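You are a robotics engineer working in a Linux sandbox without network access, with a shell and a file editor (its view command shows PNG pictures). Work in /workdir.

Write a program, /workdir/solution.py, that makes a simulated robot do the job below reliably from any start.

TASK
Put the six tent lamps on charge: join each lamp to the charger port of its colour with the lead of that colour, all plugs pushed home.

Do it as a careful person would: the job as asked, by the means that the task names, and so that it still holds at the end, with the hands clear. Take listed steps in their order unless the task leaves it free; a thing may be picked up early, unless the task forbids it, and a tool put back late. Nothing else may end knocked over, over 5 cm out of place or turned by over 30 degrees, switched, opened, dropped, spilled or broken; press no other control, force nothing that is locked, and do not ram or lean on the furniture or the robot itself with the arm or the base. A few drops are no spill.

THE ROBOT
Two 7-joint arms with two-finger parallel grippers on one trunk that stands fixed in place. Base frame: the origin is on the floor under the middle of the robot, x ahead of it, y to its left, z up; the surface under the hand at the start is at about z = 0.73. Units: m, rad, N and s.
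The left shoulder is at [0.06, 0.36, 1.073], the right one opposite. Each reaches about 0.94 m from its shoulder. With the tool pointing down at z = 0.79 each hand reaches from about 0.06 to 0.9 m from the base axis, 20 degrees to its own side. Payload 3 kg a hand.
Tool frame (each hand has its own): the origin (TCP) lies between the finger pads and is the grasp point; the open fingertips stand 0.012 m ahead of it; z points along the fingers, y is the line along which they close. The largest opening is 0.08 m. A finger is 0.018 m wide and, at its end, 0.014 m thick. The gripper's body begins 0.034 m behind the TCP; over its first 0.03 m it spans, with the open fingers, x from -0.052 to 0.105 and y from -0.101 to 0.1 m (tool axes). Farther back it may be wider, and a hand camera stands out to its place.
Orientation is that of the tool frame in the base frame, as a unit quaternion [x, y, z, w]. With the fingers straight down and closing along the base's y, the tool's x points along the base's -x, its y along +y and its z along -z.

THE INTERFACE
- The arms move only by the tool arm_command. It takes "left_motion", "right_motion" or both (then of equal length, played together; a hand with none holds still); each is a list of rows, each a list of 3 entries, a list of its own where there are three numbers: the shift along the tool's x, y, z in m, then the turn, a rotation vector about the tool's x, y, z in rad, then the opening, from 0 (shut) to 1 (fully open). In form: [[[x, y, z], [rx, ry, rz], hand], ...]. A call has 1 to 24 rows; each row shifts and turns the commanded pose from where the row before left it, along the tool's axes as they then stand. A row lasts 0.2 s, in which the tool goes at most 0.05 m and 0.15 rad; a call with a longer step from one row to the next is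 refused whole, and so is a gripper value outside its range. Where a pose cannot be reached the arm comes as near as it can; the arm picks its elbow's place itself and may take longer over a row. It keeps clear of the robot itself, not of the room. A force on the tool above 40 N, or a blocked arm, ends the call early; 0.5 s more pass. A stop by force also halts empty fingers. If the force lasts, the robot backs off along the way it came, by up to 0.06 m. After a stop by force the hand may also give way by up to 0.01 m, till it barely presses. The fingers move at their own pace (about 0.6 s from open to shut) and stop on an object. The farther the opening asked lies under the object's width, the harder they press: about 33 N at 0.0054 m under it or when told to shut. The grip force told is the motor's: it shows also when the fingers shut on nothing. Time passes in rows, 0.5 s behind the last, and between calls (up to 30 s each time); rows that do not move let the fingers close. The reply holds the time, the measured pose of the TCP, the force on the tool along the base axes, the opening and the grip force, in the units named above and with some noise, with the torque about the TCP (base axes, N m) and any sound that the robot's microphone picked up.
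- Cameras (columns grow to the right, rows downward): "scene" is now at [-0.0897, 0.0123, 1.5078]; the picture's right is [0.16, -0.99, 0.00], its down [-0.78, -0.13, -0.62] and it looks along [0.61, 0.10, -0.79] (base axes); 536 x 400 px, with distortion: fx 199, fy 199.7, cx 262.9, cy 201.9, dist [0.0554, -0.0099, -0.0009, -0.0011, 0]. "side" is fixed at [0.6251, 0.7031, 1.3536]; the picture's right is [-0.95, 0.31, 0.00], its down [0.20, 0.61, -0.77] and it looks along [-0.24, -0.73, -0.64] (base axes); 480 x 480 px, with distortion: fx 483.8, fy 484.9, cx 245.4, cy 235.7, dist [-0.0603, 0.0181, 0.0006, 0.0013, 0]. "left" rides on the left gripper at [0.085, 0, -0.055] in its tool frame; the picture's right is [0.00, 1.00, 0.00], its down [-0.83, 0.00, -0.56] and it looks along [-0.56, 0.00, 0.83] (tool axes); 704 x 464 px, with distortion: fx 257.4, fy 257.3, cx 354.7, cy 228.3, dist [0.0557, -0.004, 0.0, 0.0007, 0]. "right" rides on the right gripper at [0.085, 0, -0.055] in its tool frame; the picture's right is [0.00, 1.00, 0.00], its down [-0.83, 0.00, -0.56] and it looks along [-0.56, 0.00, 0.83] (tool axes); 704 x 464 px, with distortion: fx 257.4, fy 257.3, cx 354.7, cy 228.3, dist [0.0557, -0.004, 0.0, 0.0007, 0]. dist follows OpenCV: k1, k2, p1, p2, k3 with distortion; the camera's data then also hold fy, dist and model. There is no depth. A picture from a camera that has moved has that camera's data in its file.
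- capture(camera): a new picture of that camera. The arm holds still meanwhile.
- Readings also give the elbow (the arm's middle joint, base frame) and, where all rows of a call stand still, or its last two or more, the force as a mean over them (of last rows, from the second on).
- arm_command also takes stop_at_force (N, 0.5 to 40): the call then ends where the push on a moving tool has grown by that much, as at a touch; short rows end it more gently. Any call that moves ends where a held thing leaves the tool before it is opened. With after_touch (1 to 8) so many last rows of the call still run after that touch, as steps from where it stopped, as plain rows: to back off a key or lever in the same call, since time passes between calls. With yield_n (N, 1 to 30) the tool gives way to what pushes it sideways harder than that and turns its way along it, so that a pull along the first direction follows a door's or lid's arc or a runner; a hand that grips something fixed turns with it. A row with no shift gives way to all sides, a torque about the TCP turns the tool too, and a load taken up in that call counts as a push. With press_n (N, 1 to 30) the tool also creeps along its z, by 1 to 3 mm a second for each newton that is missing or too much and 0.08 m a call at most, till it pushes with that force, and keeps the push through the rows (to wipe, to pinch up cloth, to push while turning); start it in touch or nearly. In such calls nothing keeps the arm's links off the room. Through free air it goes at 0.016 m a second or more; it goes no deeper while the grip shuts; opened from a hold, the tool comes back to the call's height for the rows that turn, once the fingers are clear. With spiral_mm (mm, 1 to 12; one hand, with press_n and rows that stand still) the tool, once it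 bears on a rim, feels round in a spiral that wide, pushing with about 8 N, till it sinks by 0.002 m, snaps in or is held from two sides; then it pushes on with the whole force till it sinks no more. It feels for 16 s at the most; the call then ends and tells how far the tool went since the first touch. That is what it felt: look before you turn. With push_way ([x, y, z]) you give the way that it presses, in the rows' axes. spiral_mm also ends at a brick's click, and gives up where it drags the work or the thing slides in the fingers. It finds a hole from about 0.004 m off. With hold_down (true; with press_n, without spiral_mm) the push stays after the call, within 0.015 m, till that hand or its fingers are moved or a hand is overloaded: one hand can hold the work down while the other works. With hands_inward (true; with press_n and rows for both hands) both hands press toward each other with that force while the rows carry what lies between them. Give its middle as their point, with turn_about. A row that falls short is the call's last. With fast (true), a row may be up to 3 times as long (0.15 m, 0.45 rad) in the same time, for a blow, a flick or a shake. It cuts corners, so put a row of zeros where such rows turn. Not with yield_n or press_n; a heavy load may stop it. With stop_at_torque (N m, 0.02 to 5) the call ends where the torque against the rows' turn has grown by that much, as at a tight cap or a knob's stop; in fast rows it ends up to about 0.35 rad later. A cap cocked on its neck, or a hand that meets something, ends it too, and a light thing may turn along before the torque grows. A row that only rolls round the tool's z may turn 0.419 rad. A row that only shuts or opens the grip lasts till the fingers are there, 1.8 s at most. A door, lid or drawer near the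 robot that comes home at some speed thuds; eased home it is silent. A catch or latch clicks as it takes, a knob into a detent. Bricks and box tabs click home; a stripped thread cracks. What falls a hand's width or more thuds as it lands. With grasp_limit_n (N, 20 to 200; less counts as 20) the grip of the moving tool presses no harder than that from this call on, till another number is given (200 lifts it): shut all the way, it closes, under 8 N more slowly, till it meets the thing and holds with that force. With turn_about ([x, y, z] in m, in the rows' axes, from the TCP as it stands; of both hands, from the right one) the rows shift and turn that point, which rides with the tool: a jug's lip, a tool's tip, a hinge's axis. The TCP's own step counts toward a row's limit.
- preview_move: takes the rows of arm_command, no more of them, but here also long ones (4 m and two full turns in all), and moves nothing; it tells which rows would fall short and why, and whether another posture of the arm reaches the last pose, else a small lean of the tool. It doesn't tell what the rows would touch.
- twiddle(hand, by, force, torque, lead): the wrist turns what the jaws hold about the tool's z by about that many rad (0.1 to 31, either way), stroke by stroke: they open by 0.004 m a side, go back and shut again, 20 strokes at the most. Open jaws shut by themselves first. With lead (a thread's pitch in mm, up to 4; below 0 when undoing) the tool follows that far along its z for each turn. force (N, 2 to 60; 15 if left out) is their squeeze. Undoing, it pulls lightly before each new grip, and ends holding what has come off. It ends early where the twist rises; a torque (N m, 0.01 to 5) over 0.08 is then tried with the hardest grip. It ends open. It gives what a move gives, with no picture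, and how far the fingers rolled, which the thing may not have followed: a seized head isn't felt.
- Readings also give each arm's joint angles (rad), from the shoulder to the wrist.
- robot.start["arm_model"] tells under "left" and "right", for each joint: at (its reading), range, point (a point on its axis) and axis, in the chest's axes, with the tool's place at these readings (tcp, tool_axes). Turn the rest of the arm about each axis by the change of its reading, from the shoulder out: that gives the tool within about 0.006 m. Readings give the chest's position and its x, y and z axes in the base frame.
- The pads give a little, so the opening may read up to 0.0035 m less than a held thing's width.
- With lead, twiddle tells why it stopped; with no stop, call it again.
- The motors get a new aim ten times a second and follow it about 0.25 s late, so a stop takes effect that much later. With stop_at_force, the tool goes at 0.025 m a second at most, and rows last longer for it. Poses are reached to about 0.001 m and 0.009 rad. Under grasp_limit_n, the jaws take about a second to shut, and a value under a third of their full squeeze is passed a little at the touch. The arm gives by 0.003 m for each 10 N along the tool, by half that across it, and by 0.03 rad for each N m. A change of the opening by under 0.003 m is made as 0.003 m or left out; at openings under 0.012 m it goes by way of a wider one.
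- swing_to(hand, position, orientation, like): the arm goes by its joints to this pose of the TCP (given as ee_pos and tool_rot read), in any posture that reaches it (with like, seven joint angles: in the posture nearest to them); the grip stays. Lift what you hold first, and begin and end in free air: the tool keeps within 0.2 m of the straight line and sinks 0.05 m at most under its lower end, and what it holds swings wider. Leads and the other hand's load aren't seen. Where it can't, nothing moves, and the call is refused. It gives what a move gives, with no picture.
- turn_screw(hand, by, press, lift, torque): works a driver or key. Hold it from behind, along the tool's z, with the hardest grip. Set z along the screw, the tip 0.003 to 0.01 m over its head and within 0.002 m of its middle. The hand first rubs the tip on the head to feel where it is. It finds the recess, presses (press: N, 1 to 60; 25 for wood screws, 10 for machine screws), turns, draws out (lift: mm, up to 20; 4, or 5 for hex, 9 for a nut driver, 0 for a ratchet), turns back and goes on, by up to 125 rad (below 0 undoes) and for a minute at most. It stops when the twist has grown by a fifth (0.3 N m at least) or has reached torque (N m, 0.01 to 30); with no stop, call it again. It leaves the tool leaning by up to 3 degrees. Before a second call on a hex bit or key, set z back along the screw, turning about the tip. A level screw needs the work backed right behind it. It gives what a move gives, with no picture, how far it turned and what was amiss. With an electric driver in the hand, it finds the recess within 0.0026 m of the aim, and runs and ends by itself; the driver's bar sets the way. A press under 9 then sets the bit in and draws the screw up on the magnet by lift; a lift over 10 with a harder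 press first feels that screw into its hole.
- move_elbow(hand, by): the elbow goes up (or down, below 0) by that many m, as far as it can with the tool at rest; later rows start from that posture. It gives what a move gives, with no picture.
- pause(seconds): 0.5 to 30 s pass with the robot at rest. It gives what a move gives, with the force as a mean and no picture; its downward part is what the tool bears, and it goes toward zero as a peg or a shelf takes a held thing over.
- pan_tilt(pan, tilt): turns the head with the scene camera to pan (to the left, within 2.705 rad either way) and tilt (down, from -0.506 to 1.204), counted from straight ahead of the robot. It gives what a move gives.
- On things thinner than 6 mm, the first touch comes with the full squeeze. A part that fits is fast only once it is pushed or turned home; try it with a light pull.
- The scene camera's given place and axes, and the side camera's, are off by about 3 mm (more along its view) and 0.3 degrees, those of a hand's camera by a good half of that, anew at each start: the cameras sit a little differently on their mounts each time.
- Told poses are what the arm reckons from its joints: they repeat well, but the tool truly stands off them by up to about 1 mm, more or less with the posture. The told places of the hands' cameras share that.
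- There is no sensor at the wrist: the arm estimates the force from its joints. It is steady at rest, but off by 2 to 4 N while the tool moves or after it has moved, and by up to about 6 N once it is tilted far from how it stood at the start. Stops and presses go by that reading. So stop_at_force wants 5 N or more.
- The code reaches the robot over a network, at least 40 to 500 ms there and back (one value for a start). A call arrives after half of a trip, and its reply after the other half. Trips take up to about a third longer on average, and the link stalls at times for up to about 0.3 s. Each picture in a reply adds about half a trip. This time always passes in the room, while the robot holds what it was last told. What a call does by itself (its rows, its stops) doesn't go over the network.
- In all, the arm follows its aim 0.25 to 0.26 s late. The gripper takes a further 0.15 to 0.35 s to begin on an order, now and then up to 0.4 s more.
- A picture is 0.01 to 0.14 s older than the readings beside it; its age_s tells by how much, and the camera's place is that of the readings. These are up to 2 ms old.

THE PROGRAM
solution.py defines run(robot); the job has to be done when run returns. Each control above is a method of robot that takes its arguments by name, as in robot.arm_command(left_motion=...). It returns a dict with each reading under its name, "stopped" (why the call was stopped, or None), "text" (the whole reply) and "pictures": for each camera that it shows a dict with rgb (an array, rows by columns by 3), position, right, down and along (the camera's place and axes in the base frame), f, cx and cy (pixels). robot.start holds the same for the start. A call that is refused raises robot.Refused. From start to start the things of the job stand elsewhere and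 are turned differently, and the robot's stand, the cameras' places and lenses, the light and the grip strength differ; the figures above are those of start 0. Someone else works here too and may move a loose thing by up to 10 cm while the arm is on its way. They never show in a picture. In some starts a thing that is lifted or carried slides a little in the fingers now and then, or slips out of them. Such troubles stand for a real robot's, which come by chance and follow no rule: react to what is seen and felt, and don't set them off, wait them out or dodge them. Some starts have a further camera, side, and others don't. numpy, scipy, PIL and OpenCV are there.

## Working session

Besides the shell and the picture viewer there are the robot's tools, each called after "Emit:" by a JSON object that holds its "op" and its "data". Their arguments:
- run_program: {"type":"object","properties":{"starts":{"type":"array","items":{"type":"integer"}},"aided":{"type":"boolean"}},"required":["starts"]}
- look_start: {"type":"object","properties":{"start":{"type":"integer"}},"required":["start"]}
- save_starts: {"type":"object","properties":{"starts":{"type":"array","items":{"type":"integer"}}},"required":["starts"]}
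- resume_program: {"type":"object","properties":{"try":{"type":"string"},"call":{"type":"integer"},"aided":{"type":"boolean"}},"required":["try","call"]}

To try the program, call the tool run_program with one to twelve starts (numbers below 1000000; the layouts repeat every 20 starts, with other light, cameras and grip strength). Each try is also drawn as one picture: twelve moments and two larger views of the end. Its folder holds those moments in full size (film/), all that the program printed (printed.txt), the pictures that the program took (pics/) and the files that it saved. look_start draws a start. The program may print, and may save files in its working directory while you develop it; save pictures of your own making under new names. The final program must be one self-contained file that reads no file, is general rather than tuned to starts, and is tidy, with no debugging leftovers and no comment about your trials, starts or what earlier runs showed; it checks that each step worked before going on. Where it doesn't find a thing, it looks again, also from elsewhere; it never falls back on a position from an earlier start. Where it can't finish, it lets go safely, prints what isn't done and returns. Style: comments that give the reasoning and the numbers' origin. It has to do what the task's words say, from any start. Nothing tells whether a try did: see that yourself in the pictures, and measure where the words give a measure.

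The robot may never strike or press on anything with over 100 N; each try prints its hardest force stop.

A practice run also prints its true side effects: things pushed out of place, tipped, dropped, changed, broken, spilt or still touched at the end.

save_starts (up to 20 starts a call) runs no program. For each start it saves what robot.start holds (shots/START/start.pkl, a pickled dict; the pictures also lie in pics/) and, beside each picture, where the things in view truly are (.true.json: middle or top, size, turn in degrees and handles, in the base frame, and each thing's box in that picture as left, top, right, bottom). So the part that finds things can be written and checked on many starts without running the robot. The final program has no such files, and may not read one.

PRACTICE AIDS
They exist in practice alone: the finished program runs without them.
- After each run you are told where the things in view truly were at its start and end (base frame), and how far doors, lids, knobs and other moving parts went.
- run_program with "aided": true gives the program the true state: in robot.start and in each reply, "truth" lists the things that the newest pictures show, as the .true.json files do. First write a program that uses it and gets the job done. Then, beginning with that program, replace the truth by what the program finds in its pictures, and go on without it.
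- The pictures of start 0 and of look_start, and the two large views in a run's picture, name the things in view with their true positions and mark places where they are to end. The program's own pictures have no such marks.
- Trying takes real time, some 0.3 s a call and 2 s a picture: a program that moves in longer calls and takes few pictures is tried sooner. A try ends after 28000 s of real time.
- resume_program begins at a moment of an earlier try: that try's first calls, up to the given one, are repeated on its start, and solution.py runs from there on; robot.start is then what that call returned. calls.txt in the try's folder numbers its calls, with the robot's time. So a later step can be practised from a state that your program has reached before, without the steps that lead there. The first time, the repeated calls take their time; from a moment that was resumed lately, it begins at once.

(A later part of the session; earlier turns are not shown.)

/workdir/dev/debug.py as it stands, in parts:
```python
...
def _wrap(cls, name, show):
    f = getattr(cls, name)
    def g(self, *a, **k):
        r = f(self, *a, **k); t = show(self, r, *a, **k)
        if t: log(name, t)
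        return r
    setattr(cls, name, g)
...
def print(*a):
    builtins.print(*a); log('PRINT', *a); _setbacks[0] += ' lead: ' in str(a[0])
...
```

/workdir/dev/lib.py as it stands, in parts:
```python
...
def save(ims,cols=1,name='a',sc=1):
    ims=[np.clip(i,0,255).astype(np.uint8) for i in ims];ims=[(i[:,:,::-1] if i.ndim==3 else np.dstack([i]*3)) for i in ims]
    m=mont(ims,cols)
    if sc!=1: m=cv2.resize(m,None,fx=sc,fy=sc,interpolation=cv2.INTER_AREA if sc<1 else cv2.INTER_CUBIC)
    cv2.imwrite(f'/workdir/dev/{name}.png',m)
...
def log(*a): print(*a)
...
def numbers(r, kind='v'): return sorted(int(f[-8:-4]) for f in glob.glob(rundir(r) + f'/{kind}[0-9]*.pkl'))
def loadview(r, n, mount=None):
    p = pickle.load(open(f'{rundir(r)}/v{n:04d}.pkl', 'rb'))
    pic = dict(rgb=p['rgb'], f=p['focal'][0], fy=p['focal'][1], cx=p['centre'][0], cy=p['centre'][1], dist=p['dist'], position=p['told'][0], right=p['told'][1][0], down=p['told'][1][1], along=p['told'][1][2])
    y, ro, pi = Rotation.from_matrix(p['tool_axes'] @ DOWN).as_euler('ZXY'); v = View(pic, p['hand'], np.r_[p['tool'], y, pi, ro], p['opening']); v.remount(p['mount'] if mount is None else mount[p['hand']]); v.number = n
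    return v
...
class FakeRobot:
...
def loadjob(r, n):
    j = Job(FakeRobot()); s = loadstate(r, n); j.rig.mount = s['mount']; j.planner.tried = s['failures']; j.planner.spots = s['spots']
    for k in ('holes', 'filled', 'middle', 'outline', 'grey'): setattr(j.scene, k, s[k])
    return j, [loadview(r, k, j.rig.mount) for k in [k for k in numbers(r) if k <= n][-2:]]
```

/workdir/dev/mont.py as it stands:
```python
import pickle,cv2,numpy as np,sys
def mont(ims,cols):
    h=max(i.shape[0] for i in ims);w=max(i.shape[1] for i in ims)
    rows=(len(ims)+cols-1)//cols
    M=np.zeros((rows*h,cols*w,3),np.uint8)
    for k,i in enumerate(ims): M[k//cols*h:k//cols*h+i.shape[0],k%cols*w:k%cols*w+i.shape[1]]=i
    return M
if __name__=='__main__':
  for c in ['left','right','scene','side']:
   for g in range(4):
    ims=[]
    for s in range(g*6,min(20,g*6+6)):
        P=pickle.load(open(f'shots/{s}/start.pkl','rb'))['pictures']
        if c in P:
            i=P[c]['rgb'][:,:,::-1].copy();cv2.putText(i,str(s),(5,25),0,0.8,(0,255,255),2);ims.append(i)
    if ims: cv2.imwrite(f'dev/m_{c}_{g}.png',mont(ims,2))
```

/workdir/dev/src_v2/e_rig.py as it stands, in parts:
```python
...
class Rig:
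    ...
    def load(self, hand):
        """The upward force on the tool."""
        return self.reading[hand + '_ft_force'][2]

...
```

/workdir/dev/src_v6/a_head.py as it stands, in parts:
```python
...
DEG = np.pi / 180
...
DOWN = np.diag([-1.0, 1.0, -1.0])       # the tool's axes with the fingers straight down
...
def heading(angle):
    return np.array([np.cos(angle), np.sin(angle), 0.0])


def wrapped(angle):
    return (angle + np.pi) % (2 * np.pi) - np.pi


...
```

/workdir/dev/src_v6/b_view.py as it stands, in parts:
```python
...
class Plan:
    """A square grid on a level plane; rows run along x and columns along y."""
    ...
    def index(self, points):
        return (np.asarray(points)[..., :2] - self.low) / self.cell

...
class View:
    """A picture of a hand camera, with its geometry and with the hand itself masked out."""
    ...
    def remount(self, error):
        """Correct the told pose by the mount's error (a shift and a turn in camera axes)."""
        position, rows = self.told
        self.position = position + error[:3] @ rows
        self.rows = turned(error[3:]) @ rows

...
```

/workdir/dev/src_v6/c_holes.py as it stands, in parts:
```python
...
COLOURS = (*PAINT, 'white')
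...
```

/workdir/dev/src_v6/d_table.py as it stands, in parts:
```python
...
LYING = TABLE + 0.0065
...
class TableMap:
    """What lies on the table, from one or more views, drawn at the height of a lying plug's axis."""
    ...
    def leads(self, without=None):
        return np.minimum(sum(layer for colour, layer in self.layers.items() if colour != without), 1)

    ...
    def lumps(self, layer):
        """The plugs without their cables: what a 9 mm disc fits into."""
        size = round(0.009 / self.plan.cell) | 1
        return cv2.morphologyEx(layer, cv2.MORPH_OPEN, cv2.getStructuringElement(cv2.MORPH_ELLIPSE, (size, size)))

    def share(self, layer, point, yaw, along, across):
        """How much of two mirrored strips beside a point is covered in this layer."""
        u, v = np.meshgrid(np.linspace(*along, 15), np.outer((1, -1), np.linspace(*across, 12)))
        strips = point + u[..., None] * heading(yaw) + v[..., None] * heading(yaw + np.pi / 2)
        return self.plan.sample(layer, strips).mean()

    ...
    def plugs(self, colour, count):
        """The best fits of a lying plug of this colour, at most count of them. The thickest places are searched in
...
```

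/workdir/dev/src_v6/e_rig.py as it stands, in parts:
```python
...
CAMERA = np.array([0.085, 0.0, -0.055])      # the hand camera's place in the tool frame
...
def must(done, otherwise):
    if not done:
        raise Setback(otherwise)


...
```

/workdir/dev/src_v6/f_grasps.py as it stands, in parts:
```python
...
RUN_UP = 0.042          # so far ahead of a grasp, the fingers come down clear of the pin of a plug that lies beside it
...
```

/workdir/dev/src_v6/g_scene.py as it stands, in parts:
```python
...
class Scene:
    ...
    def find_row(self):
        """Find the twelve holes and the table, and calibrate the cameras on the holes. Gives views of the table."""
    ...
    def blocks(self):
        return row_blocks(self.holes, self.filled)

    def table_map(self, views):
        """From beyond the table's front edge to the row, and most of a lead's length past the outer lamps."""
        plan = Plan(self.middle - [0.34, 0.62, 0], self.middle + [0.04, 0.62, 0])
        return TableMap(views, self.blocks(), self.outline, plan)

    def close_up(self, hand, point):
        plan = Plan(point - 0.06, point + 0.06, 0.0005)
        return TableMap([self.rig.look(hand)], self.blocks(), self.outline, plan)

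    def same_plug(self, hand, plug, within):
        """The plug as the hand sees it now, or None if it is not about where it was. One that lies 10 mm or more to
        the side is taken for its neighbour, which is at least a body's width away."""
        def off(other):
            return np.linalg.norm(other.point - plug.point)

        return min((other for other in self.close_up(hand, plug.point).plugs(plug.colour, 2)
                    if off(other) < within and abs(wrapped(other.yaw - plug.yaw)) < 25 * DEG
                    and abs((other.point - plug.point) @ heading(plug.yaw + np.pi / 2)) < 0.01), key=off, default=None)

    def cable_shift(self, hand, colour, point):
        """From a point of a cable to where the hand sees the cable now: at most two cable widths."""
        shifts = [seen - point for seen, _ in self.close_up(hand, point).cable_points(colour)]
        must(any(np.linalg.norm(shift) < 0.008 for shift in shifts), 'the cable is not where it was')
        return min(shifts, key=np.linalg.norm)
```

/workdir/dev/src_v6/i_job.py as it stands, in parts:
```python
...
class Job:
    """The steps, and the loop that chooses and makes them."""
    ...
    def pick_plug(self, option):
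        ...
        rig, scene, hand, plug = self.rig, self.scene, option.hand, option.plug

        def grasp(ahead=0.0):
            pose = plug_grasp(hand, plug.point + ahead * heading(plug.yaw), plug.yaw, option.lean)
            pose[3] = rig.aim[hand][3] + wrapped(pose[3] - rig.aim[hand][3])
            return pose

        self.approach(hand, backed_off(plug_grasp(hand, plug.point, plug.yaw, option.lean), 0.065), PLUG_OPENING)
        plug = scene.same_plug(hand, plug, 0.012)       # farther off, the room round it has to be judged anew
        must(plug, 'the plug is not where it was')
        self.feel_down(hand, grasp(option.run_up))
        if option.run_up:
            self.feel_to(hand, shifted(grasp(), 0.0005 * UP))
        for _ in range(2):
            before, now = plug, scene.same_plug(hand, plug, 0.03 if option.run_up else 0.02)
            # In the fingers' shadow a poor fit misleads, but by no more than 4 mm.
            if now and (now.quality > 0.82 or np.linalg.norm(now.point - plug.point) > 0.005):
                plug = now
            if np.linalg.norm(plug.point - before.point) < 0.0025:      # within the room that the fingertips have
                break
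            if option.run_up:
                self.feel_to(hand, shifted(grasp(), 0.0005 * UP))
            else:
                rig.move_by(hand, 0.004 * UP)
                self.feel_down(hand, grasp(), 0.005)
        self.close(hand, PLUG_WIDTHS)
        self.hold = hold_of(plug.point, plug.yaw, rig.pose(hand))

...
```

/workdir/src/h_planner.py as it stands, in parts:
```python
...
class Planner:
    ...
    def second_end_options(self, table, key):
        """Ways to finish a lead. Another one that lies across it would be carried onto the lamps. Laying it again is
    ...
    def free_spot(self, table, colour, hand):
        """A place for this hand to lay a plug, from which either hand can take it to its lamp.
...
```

View /workdir/dev/a.png

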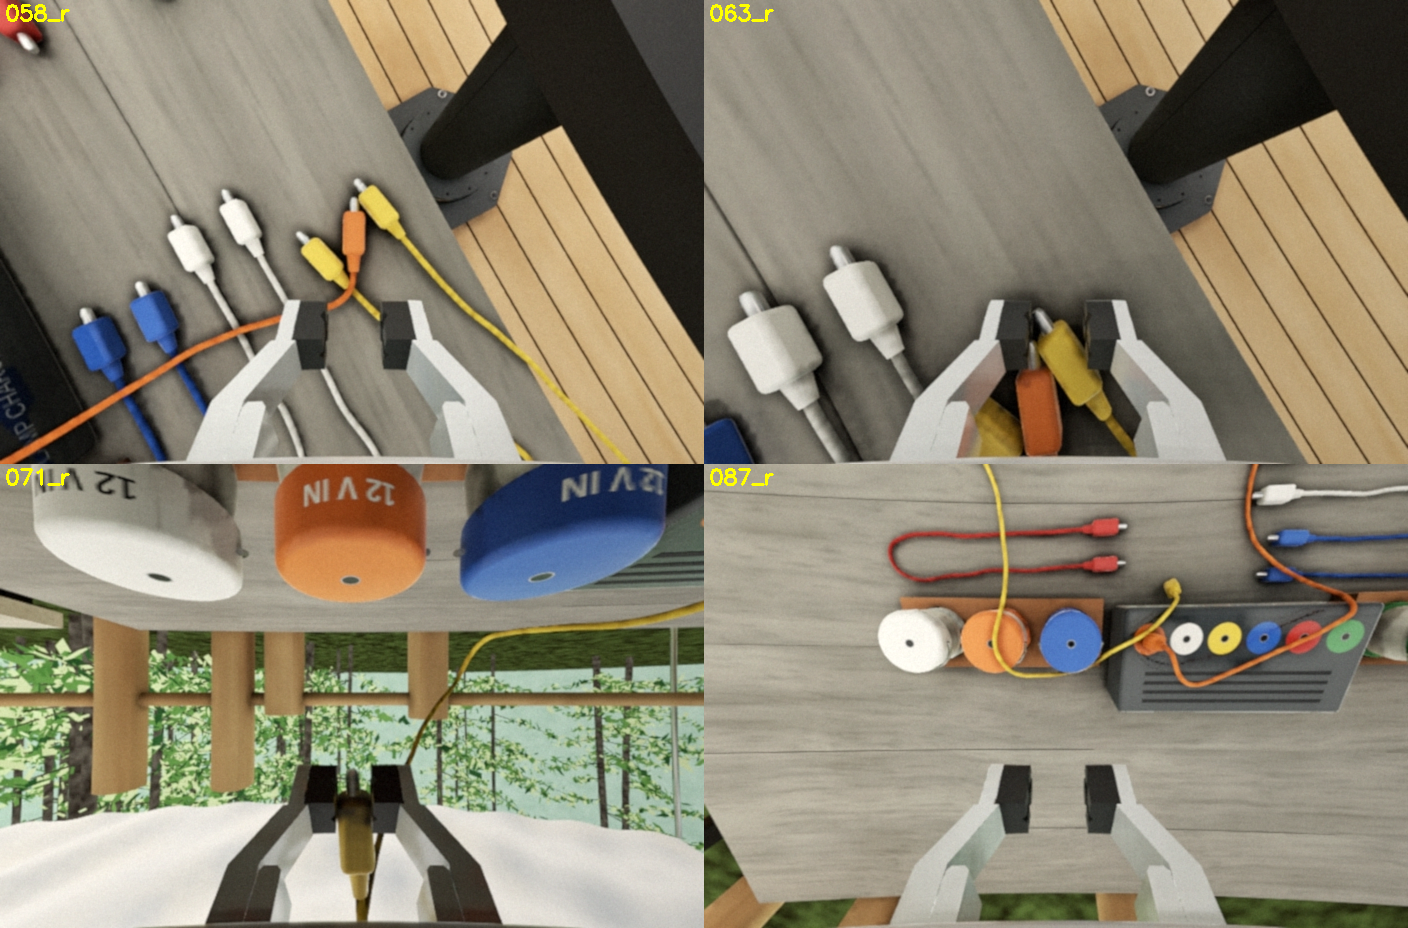

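```bash
cd /workdir; cat dev/debug.py; cat runs/042_start312/pics/063_right.json; grep -h "^same_plug" runs/0{26,27,36}_*/log.txt | awk '{print ($2=="None")?"None":substr($NF,1,4)}' | sort | uniq -c
```

```text
# ==== development logging (not part of the final program)
import builtins, pickle, time as _time
np.set_printoptions(precision=4, suppress=True, linewidth=200)
_T0 = _time.time()
def log(*a):
    with open('log.txt', 'a') as f: builtins.print(*a, file=f)
def deg(p): return f'[{p[0]:.4f} {p[1]:.4f} {p[2]:.4f} | {p[3]/DEG:.0f} {p[4]/DEG:.0f} {p[5]/DEG:.0f}]'
_play = Rig.play
_calls = [0]; _robot = []; _job = []
def _extra(r): return [l[:330] for l in r['text'].split('\n') if not l.startswith(('time', 'left_', 'right_', 'chest', 'head', 'left joints', 'right joints', 'stops'))]
class Spy:
    def __init__(s, r): s._r = r; s.start = r.start; s.Refused = r.Refused; _robot.append(s)
    def __getattr__(s, n):
        def f(**k):
            _calls[0] += 1
            try: r = getattr(s._r, n)(**k)
            except s.Refused as e:
                log('   REFUSED', n, e); raise
            if n in ('swing_to', 'move_elbow'):
                h = k['hand']; log(f"   #{_calls[0]} t={r['time']:.0f} {n} {h} el{np.round(r[h+'_elbow'],2)} q{np.round(r[h+'_joint angles'],1)}", _extra(r) or '')
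            return r
        return f
def _logged(self, tracks, **o):
    ok = _play(self, tracks, **o); r = self.reading
    for h in tracks:
        log(f"   #{_calls[0]} t={r['time']:.0f}/{_time.time()-_T0:.0f} {h[0]} {deg(self.pose(h))} e{((self.pose(h)-tracks[h][-1])[:3]*1000).round(1)} F{r[h+'_ft_force']} w{self.width(h)} q{np.round(r[h+'_joint angles'],1)}", {k: v for k, v in o.items() if k != 'push_way'} or '', _extra(r) or '')
    return ok
Rig.play = _logged
_look = Rig.look
def _looked(self, hand):
    v = _look(self, hand); v.number = _calls[0]; log('   look', hand, _calls[0]); p = self.pose(hand)
    pickle.dump(dict(v.__dict__, rgb=v.rgb.astype(np.uint8), clear=None, mount=self.mount[hand], tool=p[:3], tool_axes=axes(p), opening=self.width(hand)), open(f'v{_calls[0]:04d}.pkl', 'wb'))
    return v
Rig.look = _looked
_next = Planner.next_step
def _nexted(self, table):
    pickle.dump({k: v for k, v in self.scene.__dict__.items() if k != 'rig'} | dict(spots=self.spots, failures=[Record(hand=f.hand, key=f.key, at=f.at) for f in self.tried], mount=self.rig.mount, posture=self.rig.posture), open(f's{_calls[0]:04d}.pkl', 'wb'))
    o = _next(self, table)
    if o: log('STEP', o.step, o.hand, o.key, 'cost', round(float(o.cost), 2), 'at', o.at[:2].round(3), 'buried', table.lie(o.key[1]).covered, f'{table.lie(o.key[1]).bare_from(o.plug.point if hasattr(o, "plug") else o.at):.2f}', 'lean', round(getattr(o, 'lean', 0) / DEG), *(['way', round(wrapped(o.way) / DEG), o.far] if hasattr(o, 'far') else ['SLIDE'] if getattr(o, 'run_up', 0) else []), 'call', _calls[0])
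    else: log('STEP none', len(self.scene.filled))
    return o
Planner.next_step = _nexted
def _wrap(cls, name, show):
    f = getattr(cls, name)
    def g(self, *a, **k):
        r = f(self, *a, **k); t = show(self, r, *a, **k)
        if t: log(name, t)
        return r
    setattr(cls, name, g)
_wrap(Scene, 'same_plug', lambda j, r, h, p, w: f'{((r.point - p.point)[:2] * 1000).round(1)} {wrapped(r.yaw - p.yaw) / DEG:.0f} q{r.quality:.2f}' if r else 'NONE')
_wrap(Job, 'feel_for_hole', lambda j, r, h, k: f'{k} face {(r - upright(j.hold, j.scene.holes[k])[2]) * 1000:.1f} peck {((j.rig.aim[h] - upright(j.hold, j.scene.holes[k]))[:2] * 1000).round()} sank {(r - j.rig.pose(h)[2]) * 1000:.1f}' + (j.__dict__.update(_face=r) or ''))
_wrap(Job, 'push', lambda j, r, h, rest: f'{r} depth {(getattr(j, "_face", 0) - j.rig.pose(h)[2]) * 1000:.1f}')
_wrap(Job, 'grip_standing', lambda j, r, h, k, d: f'{k}')
_wrap(Job, 'press_again', lambda j, r, o, t: f'{o.key}')
_wrap(Scene, 'find_row', lambda j, r: f'{j.middle} {len(j.holes)} mounts {[(m * 1000).round(1) for m in j.rig.mount.values()]}')
_sight = Job.sight_hole
def _sighted(self, hand, key):
    before, n = self.scene.holes[key].copy(), _calls[0]; r = _sight(self, hand, key)
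    log('sight_hole', key, r, ((self.scene.holes[key] - before) * 1000).round(1), 'calls', _calls[0] - n); return r
Job.sight_hole = _sighted
_review = Scene.review_holes
def _reviewed(self, views):
    h, f = dict(self.holes), set(self.filled); _review(self, views)
    for k in h:
        if np.any(h[k] != self.holes[k]): log('REVIEW moved', k, ((self.holes[k] - h[k]) * 1000).round(1))
    if f != self.filled: log('REVIEW open', f - self.filled)
Scene.review_holes = _reviewed
MAX_SETBACKS = 99
_setbacks = [0]
class _Abort(BaseException): pass
_withdraw = Job.withdraw
def _withdrawn(self, *a):
    _withdraw(self, *a)
    if _setbacks[0] >= MAX_SETBACKS:
        self.scene.look_down(); raise _Abort
Job.withdraw = _withdrawn
# test of the recovery: open the jaws for a moment at a random carry
SLIPS = 0
_carry = Job.carry; _slip = Record(left=None, count=0, rng=None)
def _carried(self, hand, *way, **k):
    if SLIPS and _slip.rng is None:
        _slip.rng = np.random.default_rng(int(abs(sum(_robot[0].start['pictures']['scene']['position'])) * 1e6))
        _slip.left = set(_slip.rng.choice(75, SLIPS, replace=False).tolist())
    _slip.count += 1
    if SLIPS and _slip.count - 1 in _slip.left:
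        import sys
        log('INJECT slip before carry', _slip.count, 'from', sys._getframe(1).f_code.co_name, sys._getframe(2).f_code.co_name, deg(self.rig.aim[hand]), 'call', _calls[0])
        self.rig.grip(hand, 0.022); self.rig.grip(hand, 0)
    return _carry(self, hand, *way, **k)
Job.carry = _carried
_work = Job.work
def _worked(self):
    try: _work(self)
    except Exception:
        import traceback; log(traceback.format_exc()); raise
Job.work = _worked
def print(*a):
    builtins.print(*a); log('PRINT', *a); _setbacks[0] += ' lead: ' in str(a[0])
_run = run
def run(robot):
    try: _run(Spy(robot))
    except _Abort: print('aborted')
{"position": [0.3391, 0.0507, 0.8404], "right": [-0.8699, 0.4932, -0.0014], "down": [0.4932, 0.8698, -0.0137], "along": [-0.0056, -0.0126, -0.9999], "f": 257.4, "cx": 354.7, "cy": 228.3, "fy": 257.3, "dist": [0.0557, -0.004, 0.0, 0.0007, 0], "model": "radial", "age_s": 0.054}     24 NONE
      1 q0.5
     12 q0.6
     47 q0.7
    152 q0.8
    686 q0.9
```

```bash
cd /workdir/dev; cat > t45.py <<'E'
"""colour between the pads at the last look before each grasp"""
from lib import *
import re
out=[]
for r in sum([sorted(glob.glob(f'/workdir/runs/{a}_*')) for a in sys.argv[1:]],[]):
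    name=r.split('/')[-1]; L=open(r+'/log.txt').read().split('\n'); step=None
    for i,l in enumerate(L):
        if l.startswith('STEP') and 'call' in l: step=l; j=None
        if l.startswith('same_plug') and step and step.startswith('STEP connect'):
            nxt=L[i+1]; m=re.search(r' w(0\.\d+)',nxt)
            if not m or float(m[1])>0.019 or 'stop_at' in nxt: continue
            n=int(L[i-1].split()[-1]); colour=re.search(r"'(\w+)'\)",step)[1]
            if j is None: j,_=loadjob(name,int(step.split()[-1]))
            v=loadview(name,n); p=pickle.load(open(f'{r}/v{n:04d}.pkl','rb'))
            yaw=Rotation.from_matrix(p['tool_axes']@DOWN).as_euler('ZXY')[0]+np.pi
            point=np.append((p['tool']+0.006*heading(yaw))[:2],LYING)
            t=TableMap([v],j.scene.blocks(),j.scene.outline,Plan(point-0.06,point+0.06,0.0005))
            box=(-0.01,0.01),(0,0.006)
            own,oth=t.share(t.layers[colour],point,yaw,*box),t.share(t.leads(without=colour),point,yaw,*box)
            seen=t.share(t.seen.astype(np.float32),point,yaw,*box)
            print(name,n,colour,f'own {own:.2f} oth {oth:.2f} seen {seen:.2f} w {m[1]}',l.split()[-1],'SLIDE' in step,flush=True)
E
(timeout 560 python3 t45.py 026 036 > o1.txt 2>&1 &); timeout 560 python3 t45.py 027 025 024 > o2.txt 2>&1; sleep 20; wc -l o1.txt o2.txt; tail -3 o2.txt; cat o1.txt o2.txt | grep own | sort -k5 -n | head -50; echo; cat o1.txt o2.txt | grep own | sort -k7 -n -r | head -20
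```

```text
  290 o1.txt
  152 o2.txt
  442 total
    for k in ('holes', 'filled', 'middle', 'outline', 'grey'): setattr(j.scene, k, s[k])
                                                                                   ~^^^
KeyError: 'grey'
036_start219 279 yellow own 0.12 oth 0.08 seen 0.96 w 0.0123 NONE True
036_start214 298 blue own 0.55 oth 0.12 seen 0.97 w 0.0123 NONE True
026_start52 218 white own 0.64 oth 0.00 seen 0.91 w 0.0122 q0.59 False
026_start54 361 white own 0.67 oth 0.00 seen 0.94 w 0.0123 q0.70 False
026_start44 382 white own 0.69 oth 0.00 seen 0.86 w 0.0124 NONE False
027_start65 360 white own 0.69 oth 0.00 seen 0.96 w 0.0125 NONE True
027_start65 422 white own 0.69 oth 0.00 seen 0.94 w 0.0125 NONE False
026_start56 107 white own 0.71 oth 0.00 seen 0.84 w 0.0122 q0.67 False
027_start77 107 white own 0.71 oth 0.00 seen 0.77 w 0.0124 NONE False
027_start77 165 green own 0.72 oth 0.00 seen 0.77 w 0.0124 q0.74 False
026_start55 223 white own 0.73 oth 0.00 seen 0.83 w 0.0122 NONE False
026_start58 49 white own 0.73 oth 0.00 seen 0.84 w 0.0125 NONE False
027_start73 357 white own 0.73 oth 0.00 seen 0.90 w 0.0123 q0.72 False
027_start77 75 white own 0.73 oth 0.00 seen 0.75 w 0.0124 q0.66 False
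027_start73 50 green own 0.74 oth 0.02 seen 0.85 w 0.0123 q0.80 True
027_start75 165 white own 0.74 oth 0.00 seen 0.94 w 0.0122 q0.69 False
027_start77 48 yellow own 0.74 oth 0.01 seen 0.76 w 0.0124 q0.77 False
027_start79 240 white own 0.74 oth 0.00 seen 0.95 w 0.0125 q0.71 False
036_start212 200 white own 0.74 oth 0.00 seen 0.88 w 0.0122 q0.68 False
027_start70 239 white own 0.75 oth 0.00 seen 0.87 w 0.0124 q0.71 False
027_start77 135 green own 0.76 oth 0.00 seen 0.76 w 0.0124 q0.79 False
027_start77 296 orange own 0.76 oth 0.00 seen 0.76 w 0.0124 q0.77 False
027_start77 336 red own 0.76 oth 0.00 seen 0.76 w 0.0124 q0.83 False
026_start51 226 yellow own 0.77 oth 0.00 seen 0.79 w 0.0122 q0.77 False
026_start55 191 white own 0.77 oth 0.00 seen 0.82 w 0.0122 q0.62 False
026_start56 17 green own 0.77 oth 0.00 seen 0.86 w 0.0124 q0.78 False
027_start60 264 white own 0.77 oth 0.00 seen 0.87 w 0.0122 NONE False
027_start77 368 red own 0.77 oth 0.00 seen 0.77 w 0.0124 q0.81 False
036_start217 118 white own 0.77 oth 0.00 seen 0.85 w 0.0122 q0.66 False
036_start219 251 white own 0.77 oth 0.00 seen 0.88 w 0.0124 q0.69 False
026_start44 218 blue own 0.78 oth 0.00 seen 0.86 w 0.0124 q0.75 False
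027_start77 17 yellow own 0.78 oth 0.00 seen 0.78 w 0.0124 q0.87 False
027_start77 204 blue own 0.78 oth 0.00 seen 0.78 w 0.0124 q0.78 False
026_start51 266 blue own 0.79 oth 0.00 seen 0.79 w 0.0122 q0.83 False
027_start77 235 blue own 0.79 oth 0.00 seen 0.79 w 0.0124 q0.85 False
036_start215 310 white own 0.79 oth 0.00 seen 0.92 w 0.0122 q0.66 False
026_start51 370 red own 0.80 oth 0.00 seen 0.80 w 0.0122 q0.81 False
027_start60 296 white own 0.80 oth 0.00 seen 0.87 w 0.0124 q0.75 False
027_start73 397 white own 0.80 oth 0.00 seen 0.85 w 0.0123 q0.74 False
036_start212 232 white own 0.80 oth 0.00 seen 0.89 w 0.0122 q0.67 False
026_start44 415 white own 0.81 oth 0.00 seen 0.84 w 0.0124 q0.75 False
026_start50 49 green own 0.81 oth 0.00 seen 0.84 w 0.0124 q0.79 False
026_start51 195 yellow own 0.81 oth 0.00 seen 0.81 w 0.0122 q0.88 False
026_start52 186 white own 0.81 oth 0.00 seen 0.91 w 0.0122 q0.67 False
026_start57 74 white own 0.81 oth 0.00 seen 0.94 w 0.0125 NONE False
027_start79 207 white own 0.81 oth 0.00 seen 0.98 w 0.0125 q0.67 False
036_start213 279 white own 0.81 oth 0.00 seen 0.93 w 0.0124 NONE True
026_start44 107 orange own 0.82 oth 0.00 seen 0.84 w 0.0124 q0.80 False
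026_start50 178 red own 0.82 oth 0.00 seen 0.88 w 0.0124 q0.79 False
026_start50 236 white own 0.82 oth 0.00 seen 0.95 w 0.0124 q0.72 False

036_start214 298 blue own 0.55 oth 0.12 seen 0.97 w 0.0123 NONE True
036_start219 279 yellow own 0.12 oth 0.08 seen 0.96 w 0.0123 NONE True
036_start218 110 yellow own 0.89 oth 0.02 seen 0.98 w 0.0122 q0.93 False
036_start213 248 yellow own 0.91 oth 0.02 seen 0.94 w 0.0124 q0.92 False
027_start73 50 green own 0.74 oth 0.02 seen 0.85 w 0.0123 q0.80 True
036_start214 170 yellow own 0.93 oth 0.01 seen 0.95 w 0.0123 q0.89 False
027_start77 48 yellow own 0.74 oth 0.01 seen 0.76 w 0.0124 q0.77 False
027_start70 309 yellow own 0.87 oth 0.01 seen 0.90 w 0.0124 q0.87 False
026_start57 164 yellow own 0.94 oth 0.01 seen 0.95 w 0.0121 q0.94 False
026_start56 165 yellow own 0.87 oth 0.01 seen 0.88 w 0.0124 q0.86 False
026_start54 167 yellow own 0.92 oth 0.01 seen 0.93 w 0.0123 q0.91 False
026_start50 422 yellow own 0.84 oth 0.01 seen 0.88 w 0.0124 q0.82 False
036_start219 81 orange own 0.90 oth 0.00 seen 0.90 w 0.0124 q0.90 True
036_start219 52 green own 0.92 oth 0.00 seen 0.94 w 0.0124 q0.88 True
036_start219 477 blue own 0.94 oth 0.00 seen 0.94 w 0.0124 q0.92 False
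036_start219 445 blue own 0.96 oth 0.00 seen 0.97 w 0.0124 q0.94 False
036_start219 402 yellow own 0.94 oth 0.00 seen 0.94 w 0.0173 q0.95 False
036_start219 368 yellow own 0.95 oth 0.00 seen 0.98 w 0.0124 q0.94 False
036_start219 309 yellow own 0.87 oth 0.00 seen 0.87 w 0.0126 q0.92 False
036_start219 251 white own 0.77 oth 0.00 seen 0.88 w 0.0124 q0.69 False
```

```bash
cd /workdir/dev; grep -n -B14 -A32 "look left 279\|look right 279" ../runs/036_start219/log.txt | cut -c1-200; python3 - <<'E'
from lib import *
ims=[]
for r,ns in (('036_start219',(274,279)),('036_start214',(293,298))):
    N=numbers(r); k=N.index(ns[1])
    ims+=[loadview(r,n).rgb for n in N[k-1:k+2]]
save(ims,3,sc=0.8)
E
```

```text
336-   #269 t=518 swing_to right el[ 0.15 -0.32  1.38] q[0.2 0.1 0.2 2.1 0.1 1.2 0.4] 
337-   #270 t=520 swing_to left el[0.11 0.35 1.39] q[-0.  -0.1  0.1  2.2  0.   1.2  0.1] 
338-   #271 t=521/1211 l [0.6115 0.2992 0.9790 | -0 32 -0] e[-1.1 -0.9  0.7] F[-1.5, -0.8, 3.0] w0.0194 q[0.  0.5 0.1 1.6 0.  1.6 0.1]  
339-   #271 t=521/1211 r [0.6123 -0.0990 0.9805 | 0 32 0] e[-0.3  0.9  2.2] F[-1.3, 1.3, -0.1] w0.0194 q[0.2 0.6 0.2 1.4 0.1 1.7 0.4]  
340-   look left 272
341-   look right 273
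342-STEP connect left ('port', 'yellow') cost 1.15 at [0.42  0.403] buried 0 1.00 lean 45 SLIDE call 273
343-   #274 t=530/1224 r [0.3996 -0.5491 1.1003 | 0 20 0] e[-0.4  0.9  0.3] F[-2.0, -1.9, -0.4] w0.0194 q[-0.2 -0.3 -0.2  2.3 -0.2  1.5 -0.3]  
344-   #274 t=530/1224 l [0.4468 0.4837 0.8027 | 71 45 0] e[-0.5  0.4  0.4] F[-0.7, -1.6, -0.2] w0.0194 q[-0.3  0.5 -0.2  2.3  0.6  1.2  0.3]  
345-   look left 275
346-same_plug [ 0.  -0.8] 1 q0.92
347-   #276 t=532/1227 l [0.4258 0.4182 0.7627 | 72 45 0] e[-0.2 -0.3 -0.6] F[-1.5, -0.8, 2.7] w0.0194 q[-0.2  0.5 -0.1  2.4  0.8  1.   0.2]  
348-   #277 t=535/1231 l [0.4225 0.4082 0.7457 | 72 45 0] e[-0.1  0.5 -0.3] F[-0.5, -1.2, 1.8] w0.0194 q[-0.2  0.5 -0.1  2.4  0.8  1.   0.2] {'stop_at_force': 8} 
349-   #278 t=540/1244 l [0.4349 0.4485 0.7480 | 72 45 0] e[-0.3  0.8  1.5] F[-0.6, -1.3, 0.7] w0.0194 q[-0.3  0.6 -0.1  2.3  0.7  1.   0.2] {'stop_at_force': 8} 
350:   look left 279
351-same_plug NONE
352-   #280 t=542/1249 l [0.4348 0.4483 0.7479 | 72 45 0] e[-0.4  0.6  1.4] F[-0.7, -1.3, 0.8] w0.0123 q[-0.3  0.6 -0.1  2.3  0.7  1.   0.2]  
353-   #281 t=543/1252 l [0.4345 0.4481 0.8474 | 73 45 -0] e[-0.7  0.4  0.9] F[-1.3, -2.0, -0.7] w0.0123 q[-0.3  0.3 -0.2  2.4  0.6  1.2  0.3]  
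354-   #282 t=548/1265 l [0.3992 0.4488 1.2164 | -0 0 0] e[-0.4  0.6  1.4] F[-0.9, -0.1, -0.8] w0.0123 q[-0.1 -0.7 -0.1  2.3 -0.1  1.5 -0.2]  
355-   #283 t=553/1275 l [0.3595 0.2130 1.2159 | -0 0 -0] e[-0.1  1.   0.9] F[-1.8, 0.3, 0.1] w0.0123 q[ 0.1 -0.7  0.2  2.3  0.2  1.5  0.3]  
356-   #284 t=555/1282 l [0.3595 0.2129 1.1763 | -0 0 -0] e[-0.1  0.9  1.3] F[-1.6, -0.5, 0.3] w0.0123 q[ 0.1 -0.8  0.3  2.5  0.2  1.4  0.3]  
357-   #285 t=558/1288 l [0.4692 0.1600 1.0359 | -0 0 -0] e[-0.4 -0.   0.9] F[-2.3, -0.4, 1.4] w0.0123 q[ 0.  -0.3  0.4  2.4  0.1  1.   0.4]  
358-   #286 t=560 move_elbow left el[-0.    0.14  1.3 ] q[-0.9 -0.8  1.2  2.4  0.8  1.3 -0.2] 
359-   #287 t=562/1297 l [0.5976 0.1328 0.9048 | -0 -45 -0] e[-0.6  0.8  1.4] F[-1.4, -1.1, 2.8] w0.0123 q[-1.3 -1.1  1.9  2.2  2.   0.3 -0.9]  
360-   #288 t=563/1300 l [0.6183 0.0829 0.8845 | 0 -45 0] e[0.1 0.9 1.1] F[-1.9, 0.6, 2.0] w0.0123 q[-1.4 -1.1  2.   2.1  1.9  0.2 -0.7]  
361-   look left 289
362-sight_hole ('port', 'yellow') True [ 0.  -0.2  0. ] calls 2
363-   #290 t=565/1305 l [0.6078 0.0821 0.8397 | -0 -45 -0] e[-0.4  0.3  1.3] F[-1.3, -0.6, 3.2] w0.0123 q[-1.4 -1.2  2.1  2.1  2.1  0.2 -0.7]  
364-   #291 t=567/1314 l [0.6077 0.0824 0.8179 | 0 -45 0] e[-0.5  0.6  1.5] F[-0.8, 1.8, 2.2] w0.0123 q[-1.4 -1.3  2.1  2.   2.1  0.2 -0.8] {'stop_at_force': 8} 
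365-PRINT yellow lead: the port was not felt
366-   #292 t=569/1318 l [0.6073 0.0828 0.9719 | -0 -45 -0] e[-0.9  1.   1.9] F[-0.4, 0.8, 0.8] w0.0123 q[-1.3 -0.9  1.9  2.2  1.5  0.2 -0.4]  
367-   #293 t=573/1328 l [0.4139 -0.0448 0.7656 | 30 45 -0] e[-0.9  0.3  1.6] F[-1.6, -1.9, 0.8] w0.0123 q[-1.7 -1.   2.2  1.9  1.4  1.6  0.3]  
368-   #294 t=574/1331 l [0.4142 -0.0451 0.7513 | 30 45 0] e[-0.6 -0.   2.3] F[-2.1, -2.2, 1.3] w0.0123 q[-1.7 -1.   2.3  1.9  1.4  1.6  0.3] {'stop_at_force': 8} 
369-   #295 t=576/1334 l [0.4142 -0.0451 0.7514 | 30 45 0] e[-0.6 -0.   2.4] F[-2.0, -2.3, 1.4] w0.0283 q[-1.7 -1.   2.3  1.9  1.4  1.6  0.3]  
370-   #296 t=578/1337 l [0.4139 -0.0442 1.0226 | 30 45 0] e[-0.9  0.9  2.6] F[-0.3, -1.6, 0.5] w0.0283 q[-1.4 -0.6  1.9  1.9  1.1  1.7  0.6]  
371-   #297 t=581 swing_to left el[0.11 0.35 1.4 ] q[ 0.  -0.1  0.1  2.2  0.   1.2  0.1] 
372-   #298 t=583 swing_to right el[ 0.15 -0.32  1.38] q[0.2 0.1 0.3 2.1 0.1 1.3 0.4] 
373-   #299 t=586/1344 l [0.6583 0.2800 0.9869 | 0 14 -0] e[-0.5 -0.1  0.8] F[-0.9, -1.2, 0.6] w0.0204 q[ 0.   0.4  0.1  1.7 -0.   1.3  0.1]  
374-   #299 t=586/1344 r [0.6590 -0.0796 0.9872 | -0 14 -0] e[0.2 0.3 1.1] F[-1.9, -0.6, 0.8] w0.0194 q[0.3 0.6 0.2 1.4 0.  1.4 0.4]  
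375-   look left 300
376-   look right 301
377-   #302 t=588/1348 l [0.6121 0.3009 0.9782 | 0 32 0] e[-0.5  0.8 -0.1] F[-2.4, -1.8, 1.6] w0.0204 q[0.  0.5 0.1 1.6 0.  1.6 0.1]  
378-   #302 t=588/1348 r [0.6124 -0.0996 0.9776 | 0 32 -0] e[-0.2  0.3 -0.7] F[-1.5, 0.1, 0.0] w0.0194 q[0.2 0.6 0.2 1.4 0.1 1.7 0.4]  
379-   look left 303
380-   look right 304
381-STEP connect right ('port', 'yellow') cost 0.52 at [ 0.414 -0.073] buried 0 1.00 lean 45 call 304
382-   #305 t=595/1359 l [0.3997 0.5499 1.0996 | -0 20 -0] e[-0.3 -0.1 -0.4] F[-3.1, 0.0, 1.6] w0.0204 q[-0.3 -0.3 -0.2  2.3 -0.2  1.5 -0.4]  
```

View /workdir/dev/a.png

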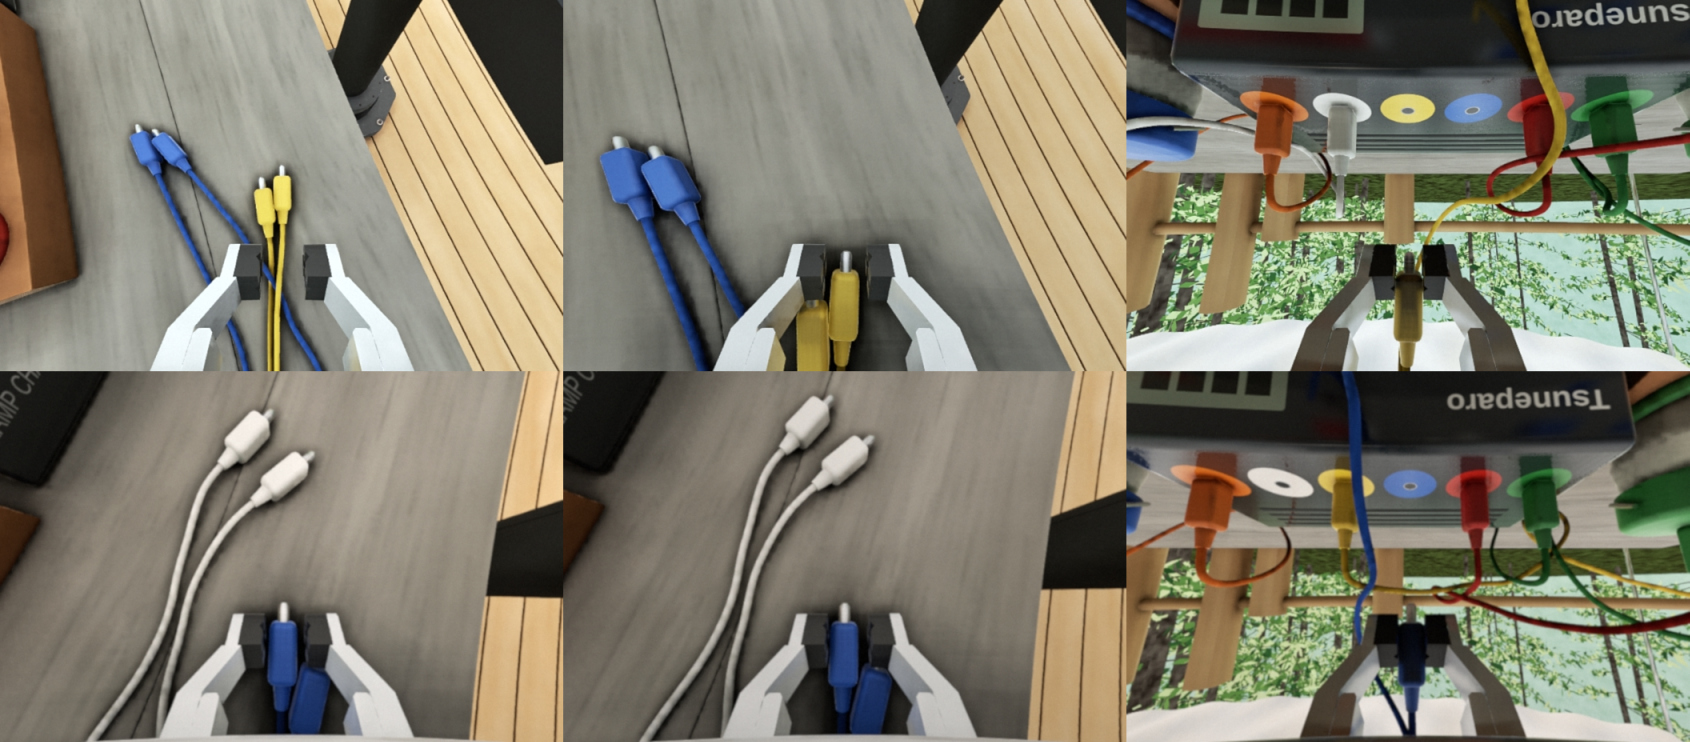

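```bash
cd /workdir; cat dev/mkstate.py dev/res_job.py; cat > dev/t46.py <<'E'
"""clean runs: share of each colour between the pads in all low looks at the table"""
from lib import *
M=np.array([[0,1,0],[-0.83,0,-0.56],[-0.56,0,0.83]]); M/=np.linalg.norm(M,axis=1)[:,None]
def picview(f,opening=0.02):
    p=json.load(open(f[:-4]+'.json')); p['rgb']=cv2.imread(f)[:,:,::-1]
    rows=np.array([p['right'],p['down'],p['along']]); ax=rows.T@M; pos=np.array(p['position'])-ax@CAMERA
    y,ro,pi=Rotation.from_matrix(ax@DOWN).as_euler('ZXY'); pose=np.r_[pos,y,pi,ro]
    return View(p,f.split('_')[-1][:-4],pose,opening),pose
if __name__=='__main__':
  for r in sorted(glob.glob(f'/workdir/runs/{sys.argv[1]}')):
    for f in sorted(glob.glob(r+'/pics/*_left.png')+glob.glob(r+'/pics/*_right.png')):
        v,pose=picview(f)
        if pose[2]>0.752 or pose[4]<30*DEG: continue
        yaw=pose[3]+np.pi; point=np.append((pose[:3]+0.006*heading(yaw))[:2],LYING)
        t=TableMap([v],[],np.array([[0,-1],[1,-1],[1,1],[0,1.]]),Plan(point-0.06,point+0.06,0.0005))
        s={c:round(float(t.share(t.layers[c],point,yaw,(-0.01,0.01),(0,0.006))),2) for c in COLOURS}
        s={c:x for c,x in s.items() if x>0.03}
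        if max(s.values(),default=0)<0.72 or len(s)>1: print(r[-8:],f[-13:],s,flush=True)
E
cd dev; timeout 560 python3 t46.py '042_*'
```

```text
"""mkstate.py TRY...: the survey's result of these tries, from their first pictures -> dev/states.py"""
from lib import *
import base64
from PIL import Image
def view(f):
    p = json.load(open(f[:-4] + '.json')); p['rgb'] = np.array(Image.open(f).convert('RGB'))
    right, down, along = (np.array(p[k]) for k in ('right', 'down', 'along'))
    s, c = 0.56, 0.83; n = np.hypot(s, c); s, c = s / n, c / n
    A = np.array([-c * down - s * along, right, -s * down + c * along]).T
    y, ro, pi = Rotation.from_matrix(A @ DOWN).as_euler('ZXY')
    return View(p, 'left' if 'left' in f else 'right', np.r_[p['position'] - A @ CAMERA, y, pi, ro], 0.02)
out = {}
for t in sys.argv[1:]:
    files = iter(f for f in sorted(glob.glob(f'/workdir/runs/{t}/pics/*.png')) if '/000_' not in f)
    j = Job(FakeRobot())
    def look_from(*a):
        vs = [view(next(files)), view(next(files))]; assert [v.hand for v in vs] == ['left', 'right']
        for v in vs: v.remount(j.rig.mount[v.hand])
        return vs
    j.scene.look_from = look_from
    j.scene.find_row()
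    st = {k: getattr(j.scene, k) for k in ('holes', 'middle', 'outline', 'grey')}
    print(t, len(st['holes']), st['middle'], {k[1]: v[:2].round(3).tolist() for k, v in st['holes'].items() if k[0] == 'lamp'}, type(st['outline']))
    out[t] = dict(st, mount=j.rig.mount, posture=j.rig.posture)
open('/workdir/dev/states.py', 'w').write('\nSTATES = pickle.loads(__import__("base64").b64decode(%r))\n' % base64.b64encode(pickle.dumps(out)))

# ==== resume with the survey's state
def run(robot):
    start = robot.start
    start.setdefault('chest position', [0, 0, 1.073])
    start.setdefault('arm_model', {h: {'point': [None, [0.06, 0.36 * s, 0]]} for h, s in SIDE.items()})
    job = Job(Spy(robot)); rig, scene = job.rig, job.scene
    t = start['time']
    name = '030_start116' if t > 700 else '030_start119' if t > 600 else '030_start130'
    st = STATES[name]
    for k in ('holes', 'middle', 'outline', 'grey'): setattr(scene, k, st[k])
    rig.mount, rig.posture = st['mount'], st['posture']
    if name == '030_start116':
        rig.opening = {h: PLUG_OPENING for h in SIDE}
        scene.filled = {k for k in HOLES if k[1] not in ('red', 'orange')} | {('port', 'orange')}
        port = scene.holes['port', 'orange']
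        job.planner.spots['orange'] = [Record(side=s, point=np.array([port[0] - 0.205, port[1] + s * 0.155, LYING])) for s in (1, -1)]
        scene.find_row = scene.look_down
        job.work()
        job.rig.move_both({hand: [parked(hand)] for hand in SIDE})
        print(list(job.undone())); return
    hand = min(SIDE, key=lambda h: rig.aim[h][2])
    key = {'left': ('lamp', 'yellow'), 'right': ('lamp', 'orange')}[hand]
    pose = rig.aim[hand]
    job.hold = Record(tip=(scene.holes[key] + 0.055 * UP - pose[:3]) @ axes(pose) * [1, 0, 1], lean=round(pose[4] / DEG / 5) * 5 * DEG + 90 * DEG)
    rig.opening[hand] = 0; job.holding = PLUG_WIDTHS
    try:
        for _ in range(2):
            if job.sight_hole(hand, key): break
            job.sweep_lamp(hand, key)
        job.carry_upright(hand, *(scene.holes[key] + [0.03, 0, height] for height in (0.045, 0.01)))
        rig.look(hand)
        job.plug_in(hand, key)
    except Setback as e: log('SETBACK', e)
    rig.look(hand)
    job.withdraw(hand, key[1], None); scene.look_at_row()
    log('loose', job.loose)
start312 063_right.png {'yellow': 0.24}
start313 /318_left.png {'white': 0.49}
start315 059_right.png {'orange': 0.7}
start319 /061_left.png {'green': 0.84, 'white': 0.04}
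start319 /316_left.png {'yellow': 0.2, 'white': 0.09}
start330 279_right.png {'white': 0.64}
```

```bash
cd /workdir; python3 - <<'E'
p='src/g_scene.py'
s=open(p).read()
old=s[s.index("    def same_plug("):s.index("    def cable_shift")]
s=s.replace(old,'')
open(p,'w').write(s)
p='src/d_table.py'
s=open(p).read()
s=s.rstrip('\n')+'''

    def same_plug(self, plug, within):
        """The plug as this map shows it, or None if it is not about where it was. One that lies 10 mm or more to the
        side is taken for its neighbour, which is at least a body's width away."""
        def off(other):
            return np.linalg.norm(other.point - plug.point)

        return min((other for other in self.plugs(plug.colour, 2)
                    if off(other) < within and abs(wrapped(other.yaw - plug.yaw)) < 25 * DEG
                    and abs((other.point - plug.point) @ heading(plug.yaw + np.pi / 2)) < 0.01), key=off, default=None)

    def shows(self, plug):
        """Whether most of the place of this plug's body has its colour. Unlike a fit, this needs no outline."""
        return self.share(self.layers[plug.colour], plug.point, plug.yaw, (-0.01, 0.01), (0, 0.006)) > 0.5
'''
open(p,'w').write(s)
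p='src/i_job.py'
s=open(p).read()
s=s.replace("""        plug = scene.same_plug(hand, plug, 0.012)       # farther off, the room round it has to be judged anew
""","""        plug = scene.close_up(hand, plug.point).same_plug(plug, 0.012)      # farther off, its room is judged anew
""")
s=s.replace("""            before, now = plug, scene.same_plug(hand, plug, 0.03 if option.run_up else 0.02)
""","""            close_up = scene.close_up(hand, plug.point)
            before, now = plug, close_up.same_plug(plug, 0.03 if option.run_up else 0.02)
""")
s=s.replace("""                plug = now
            if np.linalg""","""                plug = now
            must(close_up.shows(plug), 'the plug is not between the fingers')
            if np.linalg""")
open(p,'w').write(s)
p='dev/debug.py'
s=open(p).read()
s=s.replace("_wrap(Scene, 'same_plug', lambda j, r, h, p, w:","_wrap(TableMap, 'same_plug', lambda j, r, p, w:")
open(p,'w').write(s)
E
cd dev; cat > t47.py <<'E'
from t46 import *
r='/workdir/runs/042_start312'
files=iter(f for f in sorted(glob.glob(r+'/pics/*.png')) if '/000_' not in f)
j=Job(FakeRobot())
def look_from(*a):
    vs=[picview(next(files))[0] for _ in range(2)]
    for v in vs: v.remount(j.rig.mount[v.hand])
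    return vs
j.scene.look_from=look_from; v0=j.scene.find_row()
t=j.scene.table_map(v0); sp=j.planner.free_spot(t,'orange','left'); print('spot',sp, j.scene.holes['port','orange'])
j.planner.spots['orange'].append(sp)
j.scene.filled={('port','orange')}
vs=[picview(r+'/pics/'+f)[0] for f in ('054_left.png','055_right.png')]
for v in vs: v.remount(j.rig.mount[v.hand])
t=j.scene.table_map(vs)
for o in sorted(j.planner.second_end_options(t,('lamp','orange')),key=lambda o:o.cost): print(o.step,o.hand,round(o.cost,2),getattr(o,'run_up',''),getattr(o,'lean',''),o.at)
p=t.plugs('orange',1)[0]; print(p)
print(t.share(t.lumps(t.leads(without='orange')),p.point,p.yaw,(0,RUN_UP),(0,0.012)), t.share(t.lumps(t.leads(without='orange')),p.point,p.yaw,(-0.01,RUN_UP),(0,0.025)))
E
python3 t47.py
```

```text
spot namespace(cost=np.float64(0.5159510925859179), point=array([0.3601, 0.0405, 0.7365]), yaw=np.float64(2.6078844619505315), side=1, knot=0.0) [ 0.5801 -0.0895  0.799 ]
connect right 2.41 0.042 0.6108652381980153 [0.3381 0.0401 0.7365]
connect left 2.48 0.042 0.7853981633974483 [0.3381 0.0401 0.7365]
connect right 2.49 0.042 0.7853981633974483 [0.3381 0.0401 0.7365]
connect left 2.66 0.042 0.6108652381980153 [0.3381 0.0401 0.7365]
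lay_again left 4.5   [ 0.5801 -0.0895  0.799 ]
lay_again right 4.5   [ 0.5801 -0.0895  0.799 ]
connect right 6.48 0 0.6108652381980153 [0.3582 0.0769 0.7365]
connect left 6.56 0 0.7853981633974483 [0.3582 0.0769 0.7365]
connect right 6.57 0 0.7853981633974483 [0.3582 0.0769 0.7365]
connect left 6.74 0 0.6108652381980153 [0.3582 0.0769 0.7365]
namespace(colour='orange', point=array([0.3582, 0.0769, 0.7365]), yaw=np.float64(-2.070249917362088), quality=np.float64(0.8860603630251715))
0.07670086 0.18099183
```

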